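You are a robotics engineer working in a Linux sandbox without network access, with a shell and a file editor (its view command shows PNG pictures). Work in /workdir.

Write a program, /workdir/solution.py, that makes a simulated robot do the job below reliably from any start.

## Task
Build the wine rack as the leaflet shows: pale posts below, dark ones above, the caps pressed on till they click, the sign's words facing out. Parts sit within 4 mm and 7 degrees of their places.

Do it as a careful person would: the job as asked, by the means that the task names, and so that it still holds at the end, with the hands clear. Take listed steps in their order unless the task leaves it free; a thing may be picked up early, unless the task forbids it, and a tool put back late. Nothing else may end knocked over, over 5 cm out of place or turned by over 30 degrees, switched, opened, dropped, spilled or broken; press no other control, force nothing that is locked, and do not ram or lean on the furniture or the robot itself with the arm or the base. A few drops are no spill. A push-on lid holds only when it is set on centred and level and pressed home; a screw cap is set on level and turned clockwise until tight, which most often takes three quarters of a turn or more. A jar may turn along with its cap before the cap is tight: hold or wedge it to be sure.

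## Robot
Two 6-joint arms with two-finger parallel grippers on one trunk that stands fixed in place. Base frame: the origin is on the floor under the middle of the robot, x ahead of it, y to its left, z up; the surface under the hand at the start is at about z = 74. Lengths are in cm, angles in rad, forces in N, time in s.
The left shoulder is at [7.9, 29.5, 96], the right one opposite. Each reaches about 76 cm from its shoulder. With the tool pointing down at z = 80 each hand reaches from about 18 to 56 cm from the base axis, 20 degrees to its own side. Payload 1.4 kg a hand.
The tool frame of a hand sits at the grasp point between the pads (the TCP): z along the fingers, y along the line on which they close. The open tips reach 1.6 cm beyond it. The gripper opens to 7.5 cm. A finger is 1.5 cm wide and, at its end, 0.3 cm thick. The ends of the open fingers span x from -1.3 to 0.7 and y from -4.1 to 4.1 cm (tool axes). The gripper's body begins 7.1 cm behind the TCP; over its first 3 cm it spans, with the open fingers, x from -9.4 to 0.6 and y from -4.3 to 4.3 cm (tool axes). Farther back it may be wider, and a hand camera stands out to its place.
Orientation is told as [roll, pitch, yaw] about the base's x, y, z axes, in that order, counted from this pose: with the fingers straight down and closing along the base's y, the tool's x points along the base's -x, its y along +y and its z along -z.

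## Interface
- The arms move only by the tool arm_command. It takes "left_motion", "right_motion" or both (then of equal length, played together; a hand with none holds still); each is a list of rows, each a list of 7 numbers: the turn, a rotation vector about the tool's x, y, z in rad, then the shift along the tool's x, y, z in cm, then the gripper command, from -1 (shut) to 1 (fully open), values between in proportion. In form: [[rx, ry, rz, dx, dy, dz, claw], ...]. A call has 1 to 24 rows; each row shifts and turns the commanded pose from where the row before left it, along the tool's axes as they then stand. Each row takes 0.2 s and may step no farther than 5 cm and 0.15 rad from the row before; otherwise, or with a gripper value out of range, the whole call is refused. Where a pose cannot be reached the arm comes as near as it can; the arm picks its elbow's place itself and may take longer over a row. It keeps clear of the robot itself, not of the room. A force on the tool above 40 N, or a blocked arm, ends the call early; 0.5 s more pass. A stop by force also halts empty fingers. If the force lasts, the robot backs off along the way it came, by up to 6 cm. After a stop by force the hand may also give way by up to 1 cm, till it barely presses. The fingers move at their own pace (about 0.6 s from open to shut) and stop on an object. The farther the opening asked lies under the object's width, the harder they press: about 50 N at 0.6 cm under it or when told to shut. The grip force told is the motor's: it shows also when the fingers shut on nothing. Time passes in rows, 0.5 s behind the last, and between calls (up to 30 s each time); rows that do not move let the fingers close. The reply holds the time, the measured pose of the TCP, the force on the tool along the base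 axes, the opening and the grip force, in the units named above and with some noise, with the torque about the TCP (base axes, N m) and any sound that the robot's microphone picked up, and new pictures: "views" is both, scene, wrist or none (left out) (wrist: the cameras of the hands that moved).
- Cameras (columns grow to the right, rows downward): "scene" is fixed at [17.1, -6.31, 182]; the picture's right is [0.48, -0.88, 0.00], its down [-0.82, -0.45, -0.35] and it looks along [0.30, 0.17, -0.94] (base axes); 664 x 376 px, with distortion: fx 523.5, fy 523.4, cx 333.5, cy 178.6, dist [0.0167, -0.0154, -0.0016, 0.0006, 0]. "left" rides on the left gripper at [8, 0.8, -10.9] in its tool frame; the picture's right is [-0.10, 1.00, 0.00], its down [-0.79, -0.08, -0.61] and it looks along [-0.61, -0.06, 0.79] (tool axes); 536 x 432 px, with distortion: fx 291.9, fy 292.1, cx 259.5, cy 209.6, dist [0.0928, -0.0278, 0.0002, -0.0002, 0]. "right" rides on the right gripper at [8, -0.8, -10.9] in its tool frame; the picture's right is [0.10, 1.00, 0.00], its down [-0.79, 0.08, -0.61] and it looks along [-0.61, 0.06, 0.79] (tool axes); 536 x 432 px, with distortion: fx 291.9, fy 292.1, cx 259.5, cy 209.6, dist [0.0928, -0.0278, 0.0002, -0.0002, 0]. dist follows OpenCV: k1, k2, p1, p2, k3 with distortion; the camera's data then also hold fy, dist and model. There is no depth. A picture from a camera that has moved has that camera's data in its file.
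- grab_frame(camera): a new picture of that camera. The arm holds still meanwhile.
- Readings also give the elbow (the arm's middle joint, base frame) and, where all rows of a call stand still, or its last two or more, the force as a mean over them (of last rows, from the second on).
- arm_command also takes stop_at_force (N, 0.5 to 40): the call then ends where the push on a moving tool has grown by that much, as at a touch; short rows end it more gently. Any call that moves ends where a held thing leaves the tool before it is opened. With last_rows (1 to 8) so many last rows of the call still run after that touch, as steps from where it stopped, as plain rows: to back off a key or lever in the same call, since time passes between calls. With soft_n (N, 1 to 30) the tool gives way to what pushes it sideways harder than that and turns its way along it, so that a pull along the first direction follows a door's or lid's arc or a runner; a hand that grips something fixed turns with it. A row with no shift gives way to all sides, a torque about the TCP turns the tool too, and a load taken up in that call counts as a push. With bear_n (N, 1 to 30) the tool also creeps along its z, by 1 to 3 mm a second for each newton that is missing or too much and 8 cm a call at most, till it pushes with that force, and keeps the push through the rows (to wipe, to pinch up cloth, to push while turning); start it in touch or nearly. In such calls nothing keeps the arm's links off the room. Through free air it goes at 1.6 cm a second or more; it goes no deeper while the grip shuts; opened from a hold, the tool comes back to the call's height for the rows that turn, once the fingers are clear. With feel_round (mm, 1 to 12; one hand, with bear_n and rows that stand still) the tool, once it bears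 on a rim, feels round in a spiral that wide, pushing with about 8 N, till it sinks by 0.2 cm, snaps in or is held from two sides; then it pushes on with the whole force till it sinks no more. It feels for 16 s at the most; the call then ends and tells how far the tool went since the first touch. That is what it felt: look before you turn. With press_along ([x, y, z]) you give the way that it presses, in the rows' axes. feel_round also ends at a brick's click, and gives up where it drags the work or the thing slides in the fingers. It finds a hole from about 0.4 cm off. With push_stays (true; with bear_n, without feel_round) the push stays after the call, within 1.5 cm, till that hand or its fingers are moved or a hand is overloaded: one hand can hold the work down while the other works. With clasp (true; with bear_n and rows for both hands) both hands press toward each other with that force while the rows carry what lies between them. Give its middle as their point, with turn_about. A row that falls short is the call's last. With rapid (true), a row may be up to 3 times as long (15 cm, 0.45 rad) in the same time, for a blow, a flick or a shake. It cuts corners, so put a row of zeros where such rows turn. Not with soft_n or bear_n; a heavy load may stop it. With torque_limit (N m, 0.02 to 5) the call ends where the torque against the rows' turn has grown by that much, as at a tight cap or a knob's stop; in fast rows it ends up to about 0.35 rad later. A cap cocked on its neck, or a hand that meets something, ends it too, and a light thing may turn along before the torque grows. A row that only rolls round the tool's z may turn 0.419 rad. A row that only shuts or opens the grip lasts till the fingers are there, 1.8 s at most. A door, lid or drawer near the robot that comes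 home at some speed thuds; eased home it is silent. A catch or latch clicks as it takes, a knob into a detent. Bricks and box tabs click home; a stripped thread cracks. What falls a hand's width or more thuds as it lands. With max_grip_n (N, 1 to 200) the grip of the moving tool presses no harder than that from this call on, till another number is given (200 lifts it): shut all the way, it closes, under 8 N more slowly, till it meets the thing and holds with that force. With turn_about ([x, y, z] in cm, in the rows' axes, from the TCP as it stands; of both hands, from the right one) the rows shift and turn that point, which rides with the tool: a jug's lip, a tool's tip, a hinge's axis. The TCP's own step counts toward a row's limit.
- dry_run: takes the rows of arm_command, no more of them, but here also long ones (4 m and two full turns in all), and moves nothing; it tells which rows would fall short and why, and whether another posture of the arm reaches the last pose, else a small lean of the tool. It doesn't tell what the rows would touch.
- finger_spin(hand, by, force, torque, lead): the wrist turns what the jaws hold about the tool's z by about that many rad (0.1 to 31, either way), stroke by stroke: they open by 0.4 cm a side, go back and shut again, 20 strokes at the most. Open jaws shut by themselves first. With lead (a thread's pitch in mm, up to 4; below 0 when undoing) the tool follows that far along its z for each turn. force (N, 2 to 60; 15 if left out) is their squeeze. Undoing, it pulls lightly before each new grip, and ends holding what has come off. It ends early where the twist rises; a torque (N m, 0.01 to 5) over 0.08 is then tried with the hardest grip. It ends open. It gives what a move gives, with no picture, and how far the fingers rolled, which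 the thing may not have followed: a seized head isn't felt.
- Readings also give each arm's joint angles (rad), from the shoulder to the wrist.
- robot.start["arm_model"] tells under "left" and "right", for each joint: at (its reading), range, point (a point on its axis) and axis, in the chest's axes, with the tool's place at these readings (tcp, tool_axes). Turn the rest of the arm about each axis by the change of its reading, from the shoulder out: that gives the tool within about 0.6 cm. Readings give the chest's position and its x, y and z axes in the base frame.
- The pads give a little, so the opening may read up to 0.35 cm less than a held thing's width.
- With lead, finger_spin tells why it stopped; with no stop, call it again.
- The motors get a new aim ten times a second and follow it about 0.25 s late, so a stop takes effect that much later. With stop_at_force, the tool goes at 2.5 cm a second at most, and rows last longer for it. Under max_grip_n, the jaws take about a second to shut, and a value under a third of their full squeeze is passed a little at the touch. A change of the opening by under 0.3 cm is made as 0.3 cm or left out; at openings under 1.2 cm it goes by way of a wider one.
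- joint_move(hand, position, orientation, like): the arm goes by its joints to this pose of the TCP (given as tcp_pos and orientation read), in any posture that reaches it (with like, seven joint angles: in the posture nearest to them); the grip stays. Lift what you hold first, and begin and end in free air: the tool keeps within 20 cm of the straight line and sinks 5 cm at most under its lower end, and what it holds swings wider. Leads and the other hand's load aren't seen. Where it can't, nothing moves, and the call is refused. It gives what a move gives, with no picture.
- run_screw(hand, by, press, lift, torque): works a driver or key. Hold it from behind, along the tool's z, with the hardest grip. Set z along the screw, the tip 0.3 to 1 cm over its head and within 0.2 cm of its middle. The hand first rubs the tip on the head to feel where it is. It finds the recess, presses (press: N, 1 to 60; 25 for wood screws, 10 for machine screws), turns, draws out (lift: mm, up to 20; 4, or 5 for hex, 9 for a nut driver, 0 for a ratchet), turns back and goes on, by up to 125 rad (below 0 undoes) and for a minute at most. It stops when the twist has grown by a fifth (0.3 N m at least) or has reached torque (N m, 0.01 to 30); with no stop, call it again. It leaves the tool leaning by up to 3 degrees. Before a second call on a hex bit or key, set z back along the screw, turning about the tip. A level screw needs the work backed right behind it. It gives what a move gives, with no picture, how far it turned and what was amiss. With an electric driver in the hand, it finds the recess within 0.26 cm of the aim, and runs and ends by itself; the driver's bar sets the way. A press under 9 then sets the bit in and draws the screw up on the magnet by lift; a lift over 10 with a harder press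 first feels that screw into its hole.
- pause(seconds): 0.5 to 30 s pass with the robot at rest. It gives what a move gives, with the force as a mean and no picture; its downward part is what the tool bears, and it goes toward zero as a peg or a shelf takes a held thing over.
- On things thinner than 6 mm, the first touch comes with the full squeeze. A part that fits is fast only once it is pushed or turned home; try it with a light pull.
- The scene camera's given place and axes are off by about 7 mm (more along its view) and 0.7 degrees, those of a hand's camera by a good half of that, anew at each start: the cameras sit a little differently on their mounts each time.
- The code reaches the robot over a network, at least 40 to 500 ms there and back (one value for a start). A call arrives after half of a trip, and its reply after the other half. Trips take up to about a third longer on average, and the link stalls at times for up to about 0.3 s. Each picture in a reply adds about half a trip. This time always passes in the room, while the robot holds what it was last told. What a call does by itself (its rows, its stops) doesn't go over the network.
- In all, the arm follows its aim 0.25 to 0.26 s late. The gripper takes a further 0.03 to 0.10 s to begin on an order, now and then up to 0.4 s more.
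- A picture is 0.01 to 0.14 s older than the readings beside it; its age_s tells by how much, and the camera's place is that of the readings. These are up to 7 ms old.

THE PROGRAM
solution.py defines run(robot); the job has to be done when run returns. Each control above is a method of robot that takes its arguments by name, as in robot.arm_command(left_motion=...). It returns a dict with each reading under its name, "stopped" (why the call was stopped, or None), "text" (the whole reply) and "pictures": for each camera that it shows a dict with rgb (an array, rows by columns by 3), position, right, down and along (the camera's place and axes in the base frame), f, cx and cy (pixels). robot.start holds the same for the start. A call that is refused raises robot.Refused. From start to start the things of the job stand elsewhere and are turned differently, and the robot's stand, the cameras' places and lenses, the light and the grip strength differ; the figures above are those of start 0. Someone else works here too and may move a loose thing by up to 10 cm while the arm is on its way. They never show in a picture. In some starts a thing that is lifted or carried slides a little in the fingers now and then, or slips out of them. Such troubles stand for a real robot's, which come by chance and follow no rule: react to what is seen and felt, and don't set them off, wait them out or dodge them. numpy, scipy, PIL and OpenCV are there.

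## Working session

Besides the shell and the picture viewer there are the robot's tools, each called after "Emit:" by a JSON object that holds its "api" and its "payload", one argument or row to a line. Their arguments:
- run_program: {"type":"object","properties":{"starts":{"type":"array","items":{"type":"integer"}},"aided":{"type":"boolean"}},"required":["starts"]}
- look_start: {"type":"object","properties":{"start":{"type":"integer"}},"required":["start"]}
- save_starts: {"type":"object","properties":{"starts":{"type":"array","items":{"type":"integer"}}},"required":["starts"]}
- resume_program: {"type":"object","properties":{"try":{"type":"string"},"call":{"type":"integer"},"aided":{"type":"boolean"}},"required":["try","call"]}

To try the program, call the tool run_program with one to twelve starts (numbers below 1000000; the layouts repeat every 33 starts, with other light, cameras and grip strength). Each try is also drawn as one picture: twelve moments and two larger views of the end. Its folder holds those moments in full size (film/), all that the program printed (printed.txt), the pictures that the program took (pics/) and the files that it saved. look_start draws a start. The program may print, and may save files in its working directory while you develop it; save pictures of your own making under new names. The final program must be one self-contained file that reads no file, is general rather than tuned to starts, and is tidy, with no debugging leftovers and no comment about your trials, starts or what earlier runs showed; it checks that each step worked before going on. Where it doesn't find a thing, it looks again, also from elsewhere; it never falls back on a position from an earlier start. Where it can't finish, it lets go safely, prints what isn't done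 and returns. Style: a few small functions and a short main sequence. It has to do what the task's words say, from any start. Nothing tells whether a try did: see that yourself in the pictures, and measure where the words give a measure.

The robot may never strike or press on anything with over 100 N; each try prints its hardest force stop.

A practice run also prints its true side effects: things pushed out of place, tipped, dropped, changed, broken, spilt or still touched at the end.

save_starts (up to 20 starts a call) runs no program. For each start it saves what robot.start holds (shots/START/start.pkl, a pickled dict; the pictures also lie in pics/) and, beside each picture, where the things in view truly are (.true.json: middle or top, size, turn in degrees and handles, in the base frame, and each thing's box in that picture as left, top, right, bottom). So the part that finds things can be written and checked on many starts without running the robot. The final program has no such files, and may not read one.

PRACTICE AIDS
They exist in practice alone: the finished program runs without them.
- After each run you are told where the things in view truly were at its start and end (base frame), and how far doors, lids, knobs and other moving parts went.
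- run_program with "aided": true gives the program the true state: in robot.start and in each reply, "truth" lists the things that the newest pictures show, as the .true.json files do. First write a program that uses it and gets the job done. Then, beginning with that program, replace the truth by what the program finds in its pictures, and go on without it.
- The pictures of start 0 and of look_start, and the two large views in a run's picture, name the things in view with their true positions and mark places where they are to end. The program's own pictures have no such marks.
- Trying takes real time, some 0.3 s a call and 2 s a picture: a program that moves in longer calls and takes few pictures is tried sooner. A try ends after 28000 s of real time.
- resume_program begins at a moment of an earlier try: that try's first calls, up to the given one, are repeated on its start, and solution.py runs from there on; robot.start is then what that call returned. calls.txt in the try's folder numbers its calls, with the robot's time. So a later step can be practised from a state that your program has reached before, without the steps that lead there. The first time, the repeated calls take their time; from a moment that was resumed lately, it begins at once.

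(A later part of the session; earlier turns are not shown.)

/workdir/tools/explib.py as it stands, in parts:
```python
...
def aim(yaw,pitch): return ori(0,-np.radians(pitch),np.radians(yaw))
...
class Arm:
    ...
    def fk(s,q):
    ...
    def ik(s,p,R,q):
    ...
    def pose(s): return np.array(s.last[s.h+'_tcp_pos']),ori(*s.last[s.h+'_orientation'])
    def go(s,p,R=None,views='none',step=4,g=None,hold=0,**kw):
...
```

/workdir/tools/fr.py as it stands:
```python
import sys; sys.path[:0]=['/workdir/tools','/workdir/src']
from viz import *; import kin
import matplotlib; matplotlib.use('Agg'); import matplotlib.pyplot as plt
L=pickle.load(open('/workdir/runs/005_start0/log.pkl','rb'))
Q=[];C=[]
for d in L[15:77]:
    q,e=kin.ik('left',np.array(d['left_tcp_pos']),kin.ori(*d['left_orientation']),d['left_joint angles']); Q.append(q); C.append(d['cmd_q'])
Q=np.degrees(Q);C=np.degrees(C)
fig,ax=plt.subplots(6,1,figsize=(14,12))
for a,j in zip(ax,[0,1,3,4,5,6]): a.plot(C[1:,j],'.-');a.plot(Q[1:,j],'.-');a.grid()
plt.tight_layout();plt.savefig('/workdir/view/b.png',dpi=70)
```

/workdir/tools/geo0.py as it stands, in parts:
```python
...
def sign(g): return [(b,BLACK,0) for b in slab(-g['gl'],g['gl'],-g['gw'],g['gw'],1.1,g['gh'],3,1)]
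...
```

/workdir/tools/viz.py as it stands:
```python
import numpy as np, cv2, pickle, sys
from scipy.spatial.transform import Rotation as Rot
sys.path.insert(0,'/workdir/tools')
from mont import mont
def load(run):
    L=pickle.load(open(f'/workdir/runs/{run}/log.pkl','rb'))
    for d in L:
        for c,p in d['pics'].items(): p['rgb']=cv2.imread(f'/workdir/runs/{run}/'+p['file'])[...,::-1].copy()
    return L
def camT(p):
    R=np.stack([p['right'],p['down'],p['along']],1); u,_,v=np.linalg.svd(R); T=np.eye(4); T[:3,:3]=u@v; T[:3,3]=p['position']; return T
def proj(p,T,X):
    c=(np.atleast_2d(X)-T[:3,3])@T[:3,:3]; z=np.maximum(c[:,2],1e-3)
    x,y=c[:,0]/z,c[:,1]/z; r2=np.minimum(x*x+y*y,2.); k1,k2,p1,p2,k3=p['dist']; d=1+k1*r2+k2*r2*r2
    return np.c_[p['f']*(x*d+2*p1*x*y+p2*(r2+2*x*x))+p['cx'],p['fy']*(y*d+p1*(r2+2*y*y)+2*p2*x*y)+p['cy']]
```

View /workdir/view/a.png

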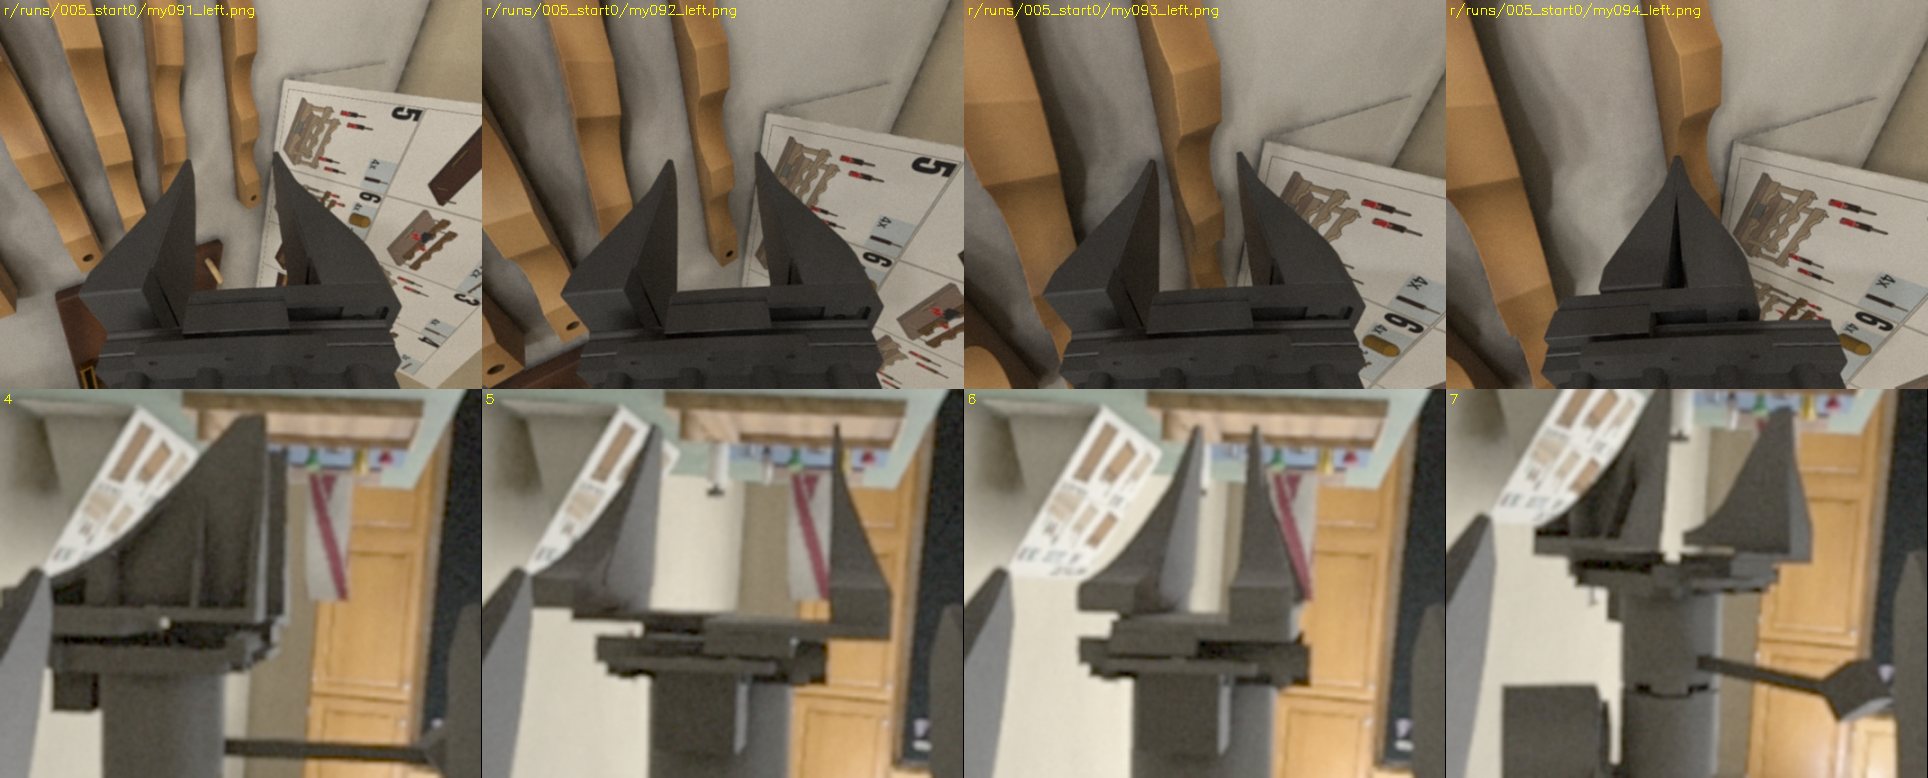

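```bash
cd /workdir; cat > tools/plot.py <<'E'
import numpy as np, cv2
def plot(panels,out,w=1300,h=170,titles=None):
    M=np.full((h*len(panels),w,3),255,np.uint8); cols=[(200,0,0),(0,0,220),(0,150,0),(0,140,220),(160,0,160)]
    for k,series in enumerate(panels):
        S=[(np.arange(len(s)),np.asarray(s)) if not isinstance(s,tuple) else s for s in series]
        xs=np.concatenate([s[0] for s in S]); ys=np.concatenate([s[1] for s in S]); x0,x1,y0,y1=xs.min(),xs.max()+1e-9,ys.min(),ys.max()+1e-9
        f=lambda x,y:(int(60+(x-x0)/(x1-x0)*(w-70)),int(k*h+h-8-(y-y0)/(y1-y0)*(h-16)))
        for y in np.linspace(y0,y1,5): cv2.line(M,f(x0,y),f(x1,y),(220,220,220)); cv2.putText(M,f'{y:.2f}',(2,f(x0,y)[1]+4),0,.4,(0,0,0))
        for s,c,raw in zip(S,cols,series):
            P=[f(*p) for p in zip(*s)]
            for p in P: cv2.circle(M,p,2,c,-1)
            if not isinstance(raw,tuple): cv2.polylines(M,[np.array(P)],False,c)
        cv2.putText(M,(titles[k] if titles else '')+f' x {x0:.2f}..{x1:.2f}',(70,k*h+14),0,.45,(0,0,0))
    cv2.imwrite(out,M)
E
sed -i '/matplotlib/d;/^fig,ax/,$d' tools/fr.py; cat >> tools/fr.py <<'E'
from plot import plot
plot([[C[1:,j],Q[1:,j]] for j in [0,1,3,4,5,6]],'/workdir/view/b.png')
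E
python3 tools/fr.py
```

```text
(no output)
```

View /workdir/view/b.png

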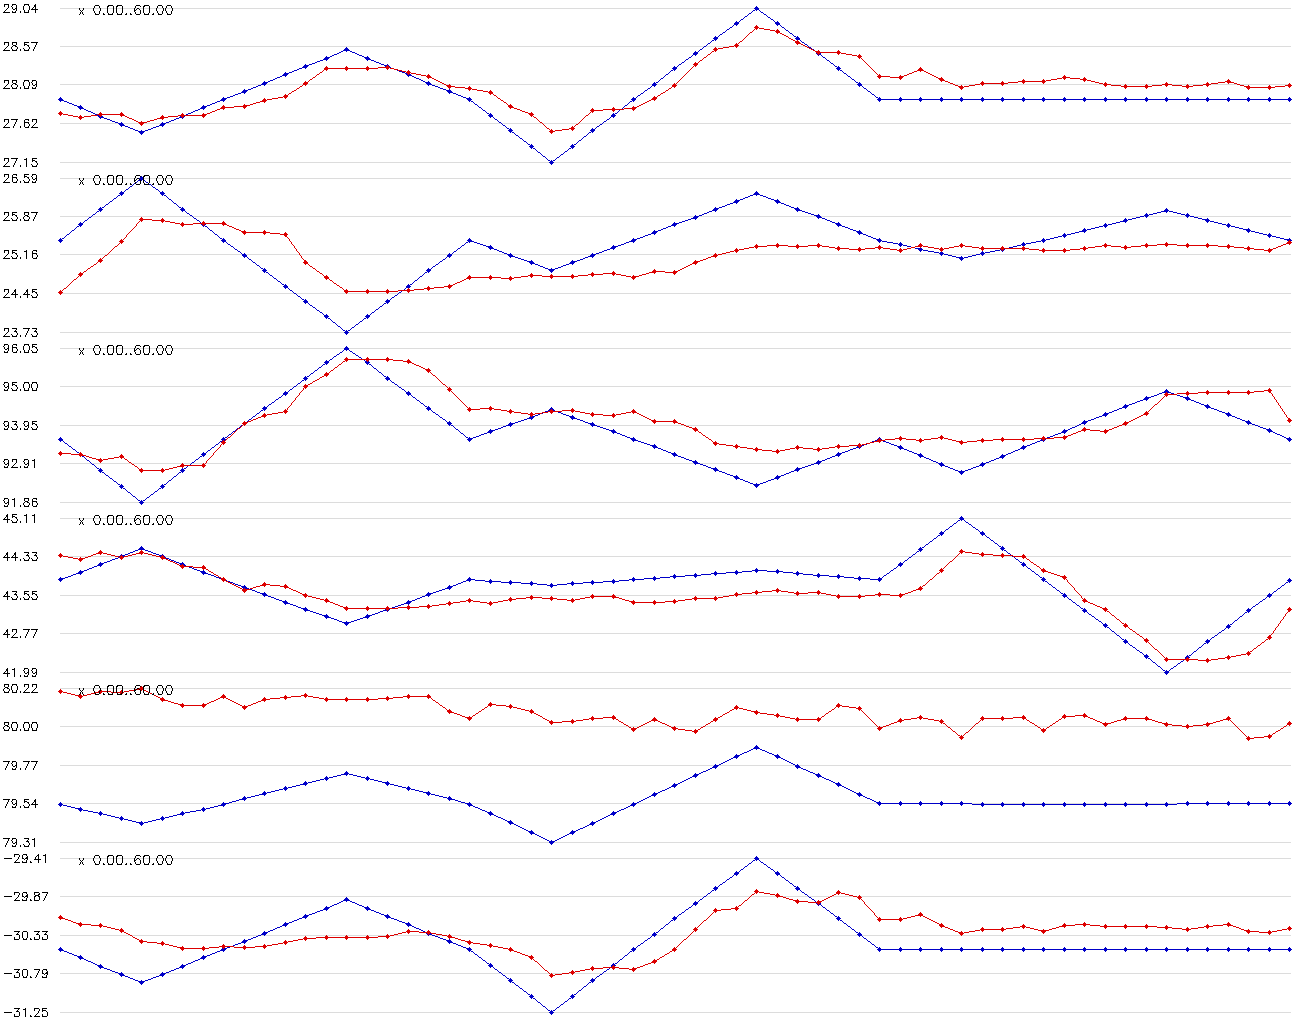

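```bash
cd /workdir; cat tools/explib.py > solution.py; cat >> solution.py <<'E'
W=np.radians([.3,.9,0,.65,.45,.55,.55])
def play(A,qs):
    rows=[];pc,Rc=A.p,A.R
    for q in qs:
        a,B=A.fk(q)[:2]
        rows.append([float(x) for x in [*Rot.from_matrix(Rc.T@B).as_rotvec(),*(Rc.T@(a-pc)),A.g]]); pc,Rc=a,B
    A.last=A.r.arm_command(**{A.h+'_motion':rows}); A.p,A.R,A.q=pc,Rc,q
    return np.array(A.last[A.h+'_joint angles'])
def run(robot):
    rng=np.random.default_rng(1); out=[]
    L=Arm(robot,'left');R=Arm(robot,'right')
    R.go([30,-30,96],aim(0,10))
    for A,p,Rr in [(L,[38,8,86],aim(-80,25)),(R,[42,-12,99],aim(20,40))]:
        A.go(p,Rr); q0=A.q.copy()
        for name,env in [('play',None),('d1',np.repeat([2.5,2,1.6,1.3,1,.7],2)*np.tile([1,-1],6)),('d2',np.linspace(4,1,12)*np.tile([1,-1],6)),('d3',np.repeat([2,-1.7,1.45,-1.2,1,-.8,.6,-.4],2)),('d4',np.linspace(3,.6,22)*np.tile([1,-1],11))]:
            for k in range(6):
                tp=np.array(p)+rng.uniform(-1,1,3); qt=A.ik(tp,Rr,q0); q=np.array(A.last[A.h+'_joint angles']); bias=np.zeros(7)
                for it in range(3):
                    if env is None:
                        e=qt-q; qc=np.where(abs(e)>.0012,qt+np.sign(e)*W,qt); q=play(A,[qc,qc])
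                    else:
                        q=play(A,[qt+bias+W*a for a in env]+[qt+bias]); 
                    out.append((A.h,name,k,it,q-qt,A.pose()[0]-tp,bias.copy(),A.q-qt,A.last[A.h+'_wrist_force']))
                    if env is not None and it==1: bias=bias+(qt-q)
    pickle.dump(out,open('out.pkl','wb'))
E
cat > tools/fr2.py <<'E'
import pickle,numpy as np,sys
np.set_printoptions(precision=2,suppress=True,linewidth=190)
o=pickle.load(open(f'/workdir/runs/{sys.argv[1]}/out.pkl','rb'))
for h in ['left','right']:
    for n in dict.fromkeys(r[1] for r in o):
        for it in range(3):
            s=[r for r in o if r[0]==h and r[1]==n and r[3]==it]
            if not s: continue
            q=np.degrees([r[4][[0,1,3,4,5,6]] for r in s]); p=np.array([r[5] for r in s])
            print(h,n,it,'q',q.mean(0),q.std(0),'p',p.mean(0),p.std(0))
E
```

```text
(no output)
```

Emit:
{"api": "run_program", "payload": {
  "starts": [0,1]
}}

```text
start 0: the program crashed; ended at 31 s after 21 calls; force stops 0; side effects: none; picture: runs/006_start0/film.png
truly, at the start (base frame, cm): rack base middle [48.2, 10.8, 77.0], turned -95.0 degrees; scalloped rail middle [26.6, 40.7, 75.4], turned -97.0 degrees; scalloped rail middle [34.3, 45.6, 75.4], turned -93.0 degrees; scalloped rail middle [40.6, 47.0, 75.4], turned -88.0 degrees; scalloped rail middle [45.8, 47.5, 75.4], turned -90.0 degrees; scalloped rail middle [51.1, 46.1, 75.4], turned -95.0 degrees; scalloped rail middle [58.8, 46.4, 75.4], turned -84.0 degrees; dark post middle [61.2, -15.2, 80.6], turned -98.0 degrees; dark post middle [60.5, -20.4, 80.6], turned -98.0 degrees; dark post middle [59.7, -25.5, 80.6], turned -98.0 degrees; dark post middle [59.0, -30.7, 80.6], turned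 -98.0 degrees; pale post middle [55.3, -14.3, 80.6], turned -98.0 degrees; pale post middle [54.5, -19.5, 80.6], turned -98.0 degrees; pale post middle [53.8, -24.6, 80.6], turned -98.0 degrees; pale post middle [53.0, -29.8, 80.6], turned -98.0 degrees; slate sign middle [34.2, -18.1, 76.5], turned -65.0 degrees
truly, at the end (base frame, cm): rack base middle [48.2, 10.8, 77.0], turned -95.0 degrees; scalloped rail middle [26.6, 40.7, 75.4], turned -97.0 degrees; scalloped rail middle [34.3, 45.6, 75.4], turned -93.0 degrees; scalloped rail middle [40.6, 47.0, 75.4], turned -88.0 degrees; scalloped rail middle [45.8, 47.5, 75.4], turned -90.0 degrees; scalloped rail middle [51.1, 46.1, 75.4], turned -95.0 degrees; scalloped rail middle [58.8, 46.4, 75.4], turned -84.0 degrees; dark post middle [61.2, -15.2, 80.6], turned -98.0 degrees; dark post middle [60.5, -20.4, 80.6], turned -98.0 degrees; dark post middle [59.7, -25.5, 80.6], turned -98.0 degrees; dark post middle [59.0, -30.7, 80.6], turned -98.0 degrees; pale post middle [55.3, -14.3, 80.6], turned -98.0 degrees; pale post middle [54.5, -19.5, 80.6], turned -98.0 degrees; pale post middle [53.8, -24.6, 80.6], turned -98.0 degrees; pale post middle [53.0, -29.8, 80.6], turned -98.0 degrees; slate sign middle [34.2, -18.1, 76.5], turned -65.0 degrees
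0 right cmd [ 30. -30.  96.] err [ 0.26 -0.11  0.03] [ 0.   0.5 -0.3] None [0.4, 0.4, 0.8] 7.49
1 left cmd [38.  8. 86.] err [0.38 0.26 0.56] [ 0.2 -0.2  1. ] None [-0.4, 1.3, 0.4] 7.49
Traceback (most recent call last):
  File "solution.py", line 79, in run
    q=play(A,[qt+bias+W*a for a in env]+[qt+bias]);
  File "solution.py", line 64, in play
    A.last=A.r.arm_command(**{A.h+'_motion':rows}); A.p,A.R,A.q=pc,Rc,q
           ~~~~~~~~~~~~~~~^^^^^^^^^^^^^^^^^^^^^^^^
Refused: row 2 steps farther than a row can; nothing moved

start 1: the program crashed; ended at 23 s after 21 calls; force stops 0; side effects: none; picture: runs/006_start1/film.png
truly, at the start (base frame, cm): rack base middle [46.9, 11.7, 77.0], turned -78.0 degrees; scalloped rail middle [28.1, 52.0, 75.4], turned -82.0 degrees; scalloped rail middle [35.7, 48.5, 75.4], turned -91.0 degrees; scalloped rail middle [40.5, 48.8, 75.4], turned -90.0 degrees; scalloped rail middle [45.5, 47.5, 75.4], turned -90.0 degrees; scalloped rail middle [50.0, 47.5, 75.4], turned -88.0 degrees; scalloped rail middle [64.5, 51.9, 75.4], turned -129.0 degrees; dark post middle [64.5, -16.8, 80.6], turned -108.0 degrees; dark post middle [62.8, -21.7, 80.6], turned -108.0 degrees; dark post middle [61.2, -26.6, 80.6], turned -108.0 degrees; dark post middle [59.5, -31.6, 80.6], turned -108.0 degrees; pale post middle [58.8, -14.9, 80.6], turned -108.0 degrees; pale post middle [57.1, -19.8, 80.6], turned -108.0 degrees; pale post middle [55.5, -24.7, 80.6], turned -108.0 degrees; pale post middle [53.8, -29.7, 80.6], turned -108.0 degrees; slate sign middle [37.4, -23.8, 76.5], turned -68.0 degrees
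truly, at the end (base frame, cm): rack base middle [46.9, 11.7, 77.0], turned -78.0 degrees; scalloped rail middle [28.1, 52.0, 75.4], turned -82.0 degrees; scalloped rail middle [35.7, 48.5, 75.4], turned -91.0 degrees; scalloped rail middle [40.5, 48.8, 75.4], turned -90.0 degrees; scalloped rail middle [45.5, 47.5, 75.4], turned -90.0 degrees; scalloped rail middle [50.0, 47.5, 75.4], turned -88.0 degrees; scalloped rail middle [64.5, 51.9, 75.4], turned -129.0 degrees; dark post middle [64.5, -16.8, 80.6], turned -108.0 degrees; dark post middle [62.8, -21.7, 80.6], turned -108.0 degrees; dark post middle [61.2, -26.6, 80.6], turned -108.0 degrees; dark post middle [59.5, -31.6, 80.6], turned -108.0 degrees; pale post middle [58.8, -14.9, 80.6], turned -108.0 degrees; pale post middle [57.1, -19.8, 80.6], turned -108.0 degrees; pale post middle [55.5, -24.7, 80.6], turned -108.0 degrees; pale post middle [53.8, -29.7, 80.6], turned -108.0 degrees; slate sign middle [37.4, -23.8, 76.5], turned -68.0 degrees
0 right cmd [ 30. -30.  96.] err [ 0.05  0.06 -0.05] [-0.4  0.6 -0.5] None [1.7, 0.2, 1.5] 7.49
1 left cmd [38.  8. 86.] err [-0.24  0.61  0.02] [0.8 0.5 0.9] None [-0.7, 2.3, -0.4] 7.49
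Traceback (most recent call last):
  File "solution.py", line 79, in run
    q=play(A,[qt+bias+W*a for a in env]+[qt+bias]);
  File "solution.py", line 64, in play
    A.last=A.r.arm_command(**{A.h+'_motion':rows}); A.p,A.R,A.q=pc,Rc,q
           ~~~~~~~~~~~~~~~^^^^^^^^^^^^^^^^^^^^^^^^
Refused: row 2 steps farther than a row can; nothing moved
```

```bash
cd /workdir; ls runs; python3 tools/fr2.py 006_start0;  python3 tools/fr2.py 007_start1
```

```text
003_start0
004_start0
005_start0
006_start0
006_start1Traceback (most recent call last):
  File "/workdir/tools/fr2.py", line 3, in <module>
    o=pickle.load(open(f'/workdir/runs/{sys.argv[1]}/out.pkl','rb'))
                  ~~~~^^^^^^^^^^^^^^^^^^^^^^^^^^^^^^^^^^^^^^^^^^^^^
FileNotFoundError: [Errno 2] No such file or directory: '/workdir/runs/006_start0/out.pkl'
Traceback (most recent call last):
  File "/workdir/tools/fr2.py", line 3, in <module>
    o=pickle.load(open(f'/workdir/runs/{sys.argv[1]}/out.pkl','rb'))
                  ~~~~^^^^^^^^^^^^^^^^^^^^^^^^^^^^^^^^^^^^^^^^^^^^^
FileNotFoundError: [Errno 2] No such file or directory: '/workdir/runs/007_start1/out.pkl'
```

```bash
cd /workdir; sed -i 's/q=play(A,\[qt+bias+W\*a for a in env\]/q=play(A,[qt+bias+W*np.array([1,1,0,-1,-1,1,1])*a for a in env]/; s/np.linspace(4,1,12)/np.linspace(2.6,1,12)/; s/np.linspace(3,.6,22)/np.linspace(2.4,.6,22)/' solution.py
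```

```text
(no output)
```

Emit:
{"api": "run_program", "payload": {
  "starts": [1],
  "aided": true
}}

```text
start 1: the program ran to its end; ended at 605 s after 183 calls; force stops 0; side effects: none; picture: runs/007_start1/film.png
truly, at the start (base frame, cm): rack base middle [46.9, 11.7, 77.0], turned -78.0 degrees; scalloped rail middle [28.1, 52.0, 75.4], turned -82.0 degrees; scalloped rail middle [35.7, 48.5, 75.4], turned -91.0 degrees; scalloped rail middle [40.5, 48.8, 75.4], turned -90.0 degrees; scalloped rail middle [45.5, 47.5, 75.4], turned -90.0 degrees; scalloped rail middle [50.0, 47.5, 75.4], turned -88.0 degrees; scalloped rail middle [64.5, 51.9, 75.4], turned -129.0 degrees; dark post middle [64.5, -16.8, 80.6], turned -108.0 degrees; dark post middle [62.8, -21.7, 80.6], turned -108.0 degrees; dark post middle [61.2, -26.6, 80.6], turned -108.0 degrees; dark post middle [59.5, -31.6, 80.6], turned -108.0 degrees; pale post middle [58.8, -14.9, 80.6], turned -108.0 degrees; pale post middle [57.1, -19.8, 80.6], turned -108.0 degrees; pale post middle [55.5, -24.7, 80.6], turned -108.0 degrees; pale post middle [53.8, -29.7, 80.6], turned -108.0 degrees; slate sign middle [37.4, -23.8, 76.5], turned -68.0 degrees
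truly, at the end (base frame, cm): rack base middle [46.9, 11.7, 77.0], turned -78.0 degrees; scalloped rail middle [28.1, 52.0, 75.4], turned -82.0 degrees; scalloped rail middle [35.7, 48.5, 75.4], turned -91.0 degrees; scalloped rail middle [40.5, 48.8, 75.4], turned -90.0 degrees; scalloped rail middle [45.5, 47.5, 75.4], turned -90.0 degrees; scalloped rail middle [50.0, 47.5, 75.4], turned -88.0 degrees; scalloped rail middle [64.5, 51.9, 75.4], turned -129.0 degrees; dark post middle [64.5, -16.8, 80.6], turned -108.0 degrees; dark post middle [62.8, -21.7, 80.6], turned -108.0 degrees; dark post middle [61.2, -26.6, 80.6], turned -108.0 degrees; dark post middle [59.5, -31.6, 80.6], turned -108.0 degrees; pale post middle [58.8, -14.9, 80.6], turned -108.0 degrees; pale post middle [57.1, -19.8, 80.6], turned -108.0 degrees; pale post middle [55.5, -24.7, 80.6], turned -108.0 degrees; brass cap middle [30.7, 7.5, 75.1], turned 35.0 degrees; brass cap middle [29.6, -27.5, 75.1], turned -168.0 degrees
0 right cmd [ 30. -30.  96.] err [ 0.05  0.06 -0.05] [-0.4  0.6 -0.5] None [1.7, 0.2, 1.5] 7.49
1 left cmd [38.  8. 86.] err [-0.24  0.61  0.02] [0.8 0.5 0.9] None [-0.7, 2.3, -0.4] 7.49
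2 right cmd [ 42. -12.  99.] err [-0.53 -0.21 -0.27] [ 0.2  1.  -0.4] None [-2.3, -1.8, -0.8] 7.49
```

```bash
cd /workdir; python3 tools/fr2.py 007_start1
```

```text
left play 0 q [-0.02  0.2  -0.09  0.03  0.04  0.16] [0.09 0.17 0.26 0.18 0.25 0.3 ] p [ 0.    0.03 -0.11] [0.1  0.08 0.15]
left play 1 q [ 0.    0.03  0.09 -0.17  0.08  0.02] [0.12 0.08 0.18 0.19 0.29 0.23] p [ 0.01  0.03 -0.07] [0.09 0.09 0.09]
left play 2 q [ 0.    0.02  0.1  -0.02 -0.02  0.1 ] [0.09 0.11 0.17 0.16 0.25 0.15] p [-0.05  0.04 -0.05] [0.1  0.08 0.09]
left d1 0 q [0.02 0.05 0.05 0.05 0.02 0.1 ] [0.06 0.13 0.12 0.08 0.09 0.14] p [-0.07  0.04 -0.08] [0.04 0.04 0.04]
left d1 1 q [-0.01  0.04  0.1   0.13 -0.04 -0.05] [0.13 0.09 0.13 0.13 0.06 0.05] p [-0.08  0.07 -0.07] [0.06 0.08 0.05]
left d1 2 q [ 0.01 -0.02  0.03 -0.11  0.05  0.11] [0.17 0.16 0.28 0.16 0.14 0.14] p [ 0.01 -0.01 -0.  ] [0.08 0.13 0.12]
left d2 0 q [-0.05  0.17  0.09 -0.05 -0.1  -0.14] [0.09 0.12 0.07 0.09 0.09 0.19] p [-0.02  0.03 -0.14] [0.07 0.04 0.07]
left d2 1 q [-0.08  0.15  0.1   0.14 -0.09 -0.1 ] [0.14 0.12 0.21 0.14 0.12 0.09] p [-0.08  0.1  -0.14] [0.08 0.08 0.03]
left d2 2 q [-0.02  0.14 -0.08 -0.17 -0.03  0.01] [0.17 0.16 0.23 0.21 0.18 0.14] p [ 0.09 -0.04 -0.03] [0.1  0.09 0.03]
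left d3 0 q [-0.06  0.31  0.19 -0.41  0.04  0.01] [0.03 0.11 0.1  0.13 0.11 0.11] p [ 0.04  0.03 -0.25] [0.06 0.05 0.1 ]
left d3 1 q [-0.02  0.37 -0.04 -0.24 -0.01 -0.11] [0.04 0.12 0.15 0.18 0.12 0.11] p [ 0.07 -0.01 -0.21] [0.04 0.03 0.05]
left d3 2 q [-0.03 -0.18  0.22 -0.09  0.03  0.06] [0.03 0.11 0.3  0.07 0.18 0.12] p [-0.03  0.06  0.02] [0.13 0.09 0.08]
left d4 0 q [ 0.09  0.31 -0.03 -0.27  0.02  0.18] [0.12 0.11 0.12 0.06 0.05 0.12] p [ 0.02 -0.06 -0.19] [0.04 0.07 0.04]
left d4 1 q [ 0.15  0.42 -0.14 -0.29  0.06  0.13] [0.15 0.1  0.25 0.26 0.03 0.15] p [ 0.04 -0.12 -0.22] [0.05 0.08 0.09]
left d4 2 q [ 0.01 -0.08  0.1  -0.05  0.01  0.06] [0.08 0.11 0.32 0.26 0.1  0.15] p [-0.04  0.02 -0.01] [0.07 0.08 0.12]
right play 0 q [-0.01  0.24  0.08  0.06  0.    0.01] [0.12 0.28 0.29 0.14 0.28 0.23] p [-0.02 -0.02 -0.21] [0.09 0.09 0.18]
right play 1 q [-0.02 -0.03  0.16 -0.04 -0.02  0.  ] [0.13 0.18 0.21 0.19 0.27 0.15] p [-0.05 -0.01 -0.07] [0.1  0.1  0.08]
right play 2 q [-0.08 -0.01  0.12 -0.04 -0.08 -0.01] [0.13 0.16 0.16 0.14 0.31 0.1 ] p [-0.03 -0.04 -0.06] [0.04 0.08 0.09]
right d1 0 q [-0.02  0.03  0.11  0.17 -0.02  0.02] [0.1  0.07 0.06 0.18 0.08 0.13] p [-0.1  -0.04 -0.13] [0.08 0.05 0.07]
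right d1 1 q [ 0.02  0.04  0.13 -0.01 -0.02  0.05] [0.08 0.21 0.27 0.17 0.06 0.08] p [-0.07  0.01 -0.11] [0.1  0.07 0.07]
right d1 2 q [-0.01 -0.03 -0.05  0.06 -0.03  0.01] [0.09 0.29 0.36 0.19 0.15 0.11] p [-0.01 -0.01  0.03] [0.16 0.09 0.14]
right d2 0 q [0.07 0.05 0.21 0.03 0.05 0.08] [0.05 0.1  0.1  0.15 0.04 0.11] p [-0.11 -0.   -0.17] [0.07 0.06 0.08]
right d2 1 q [-0.05  0.02  0.18  0.09 -0.02  0.05] [0.07 0.04 0.14 0.18 0.11 0.09] p [-0.09 -0.06 -0.16] [0.03 0.03 0.06]
right d2 2 q [ 0.12  0.09 -0.17 -0.1   0.11 -0.01] [0.11 0.09 0.3  0.31 0.16 0.14] p [0.05 0.12 0.08] [0.05 0.07 0.11]
right d3 0 q [ 0.08  0.11 -0.07  0.13  0.12  0.15] [0.04 0.16 0.1  0.13 0.14 0.03] p [-0.03  0.03 -0.06] [0.06 0.06 0.05]
right d3 1 q [ 0.09  0.03  0.07 -0.04  0.28  0.16] [0.07 0.11 0.09 0.22 0.12 0.1 ] p [-0.02 -0.   -0.06] [0.09 0.05 0.04]
right d3 2 q [-0.06 -0.01 -0.08  0.11 -0.11  0.04] [0.05 0.12 0.33 0.27 0.19 0.13] p [-0.01  0.01  0.02] [0.13 0.07 0.12]
right d4 0 q [ 0.08 -0.12  0.39 -0.05  0.05  0.16] [0.12 0.07 0.12 0.09 0.13 0.09] p [-0.15 -0.01 -0.15] [0.03 0.07 0.06]
right d4 1 q [ 0.12  0.02  0.36 -0.06  0.04  0.19] [0.08 0.06 0.11 0.13 0.08 0.11] p [-0.16  0.04 -0.23] [0.05 0.06 0.07]
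right d4 2 q [-0.02 -0.12  0.06 -0.03  0.04 -0.05] [0.14 0.09 0.14 0.19 0.14 0.15] p [-0.01 -0.03  0.05] [0.08 0.09 0.12]
```

```bash
cd /workdir && ls -la . tools src runs view | head -150
```

```text
.:
total 48
drwxr-xr-x  9 agent agent 4096 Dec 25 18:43 .
drwxr-xr-x 22 root  root  4096 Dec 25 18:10 ..
drwxr-xr-x  2 agent agent 4096 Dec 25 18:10 pics
drwxr-xr-x  8 agent agent 4096 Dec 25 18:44 runs
drwxr-xr-x 35 agent agent 4096 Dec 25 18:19 shots
-rw-r--r--  1 agent agent 4812 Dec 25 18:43 solution.py
drwxr-xr-x  2 agent agent 4096 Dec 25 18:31 src
drwxr-xr-x  3 agent agent 4096 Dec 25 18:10 start0
drwxr-xr-x  2 agent agent 4096 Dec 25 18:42 tools
drwxr-xr-x  2 agent agent 4096 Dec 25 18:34 view

runs:
total 32
drwxr-xr-x 8 agent agent 4096 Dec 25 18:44 .
drwxr-xr-x 9 agent agent 4096 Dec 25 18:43 ..
drwxr-xr-x 4 agent agent 4096 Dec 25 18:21 003_start0
drwxr-xr-x 4 agent agent 4096 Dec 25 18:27 004_start0
drwxr-xr-x 4 agent agent 4096 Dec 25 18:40 005_start0
drwxr-xr-x 4 agent agent 4096 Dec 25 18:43 006_start0
drwxr-xr-x 4 agent agent 4096 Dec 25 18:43 006_start1
drwxr-xr-x 4 agent agent 4096 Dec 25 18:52 007_start1

src:
total 12
drwxr-xr-x 2 agent agent 4096 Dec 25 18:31 .
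drwxr-xr-x 9 agent agent 4096 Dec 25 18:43 ..
-rw-r--r-- 1 agent agent 1034 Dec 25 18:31 a_base.py

tools:
total 68
drwxr-xr-x 2 agent agent 4096 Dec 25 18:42 .
drwxr-xr-x 9 agent agent 4096 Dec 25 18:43 ..
-rw-r--r-- 1 agent agent 3290 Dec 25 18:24 explib.py
-rw-r--r-- 1 agent agent  445 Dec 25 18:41 fr.py
-rw-r--r-- 1 agent agent  514 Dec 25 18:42 fr2.py
-rw-r--r-- 1 agent agent 2913 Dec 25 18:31 geo0.py
-rw-r--r-- 1 agent agent 1616 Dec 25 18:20 kin.py
-rw-r--r-- 1 agent agent  431 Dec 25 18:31 m1.py
-rw-r--r-- 1 agent agent 2197 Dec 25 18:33 m2.py
-rw-r--r-- 1 agent agent  762 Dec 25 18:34 m3.py
-rw-r--r-- 1 agent agent 2184 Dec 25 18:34 m4.py
-rw-r--r-- 1 agent agent 7070 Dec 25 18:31 meas.py
-rw-r--r-- 1 agent agent  815 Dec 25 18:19 mont.py
-rw-r--r-- 1 agent agent 1021 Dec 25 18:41 plot.py
-rw-r--r-- 1 agent agent  883 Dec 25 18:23 reach.py
-rw-r--r-- 1 agent agent  803 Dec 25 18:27 viz.py

view:
total 2084
drwxr-xr-x 2 agent agent    4096 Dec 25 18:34 .
drwxr-xr-x 9 agent agent    4096 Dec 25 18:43 ..
-rw-r--r-- 1 agent agent    6042 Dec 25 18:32 T.pkl
-rw-r--r-- 1 agent agent   10912 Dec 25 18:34 T2.pkl
-rw-r--r-- 1 agent agent 2051540 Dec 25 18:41 a.png
-rw-r--r-- 1 agent agent   51552 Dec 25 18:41 b.png
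```

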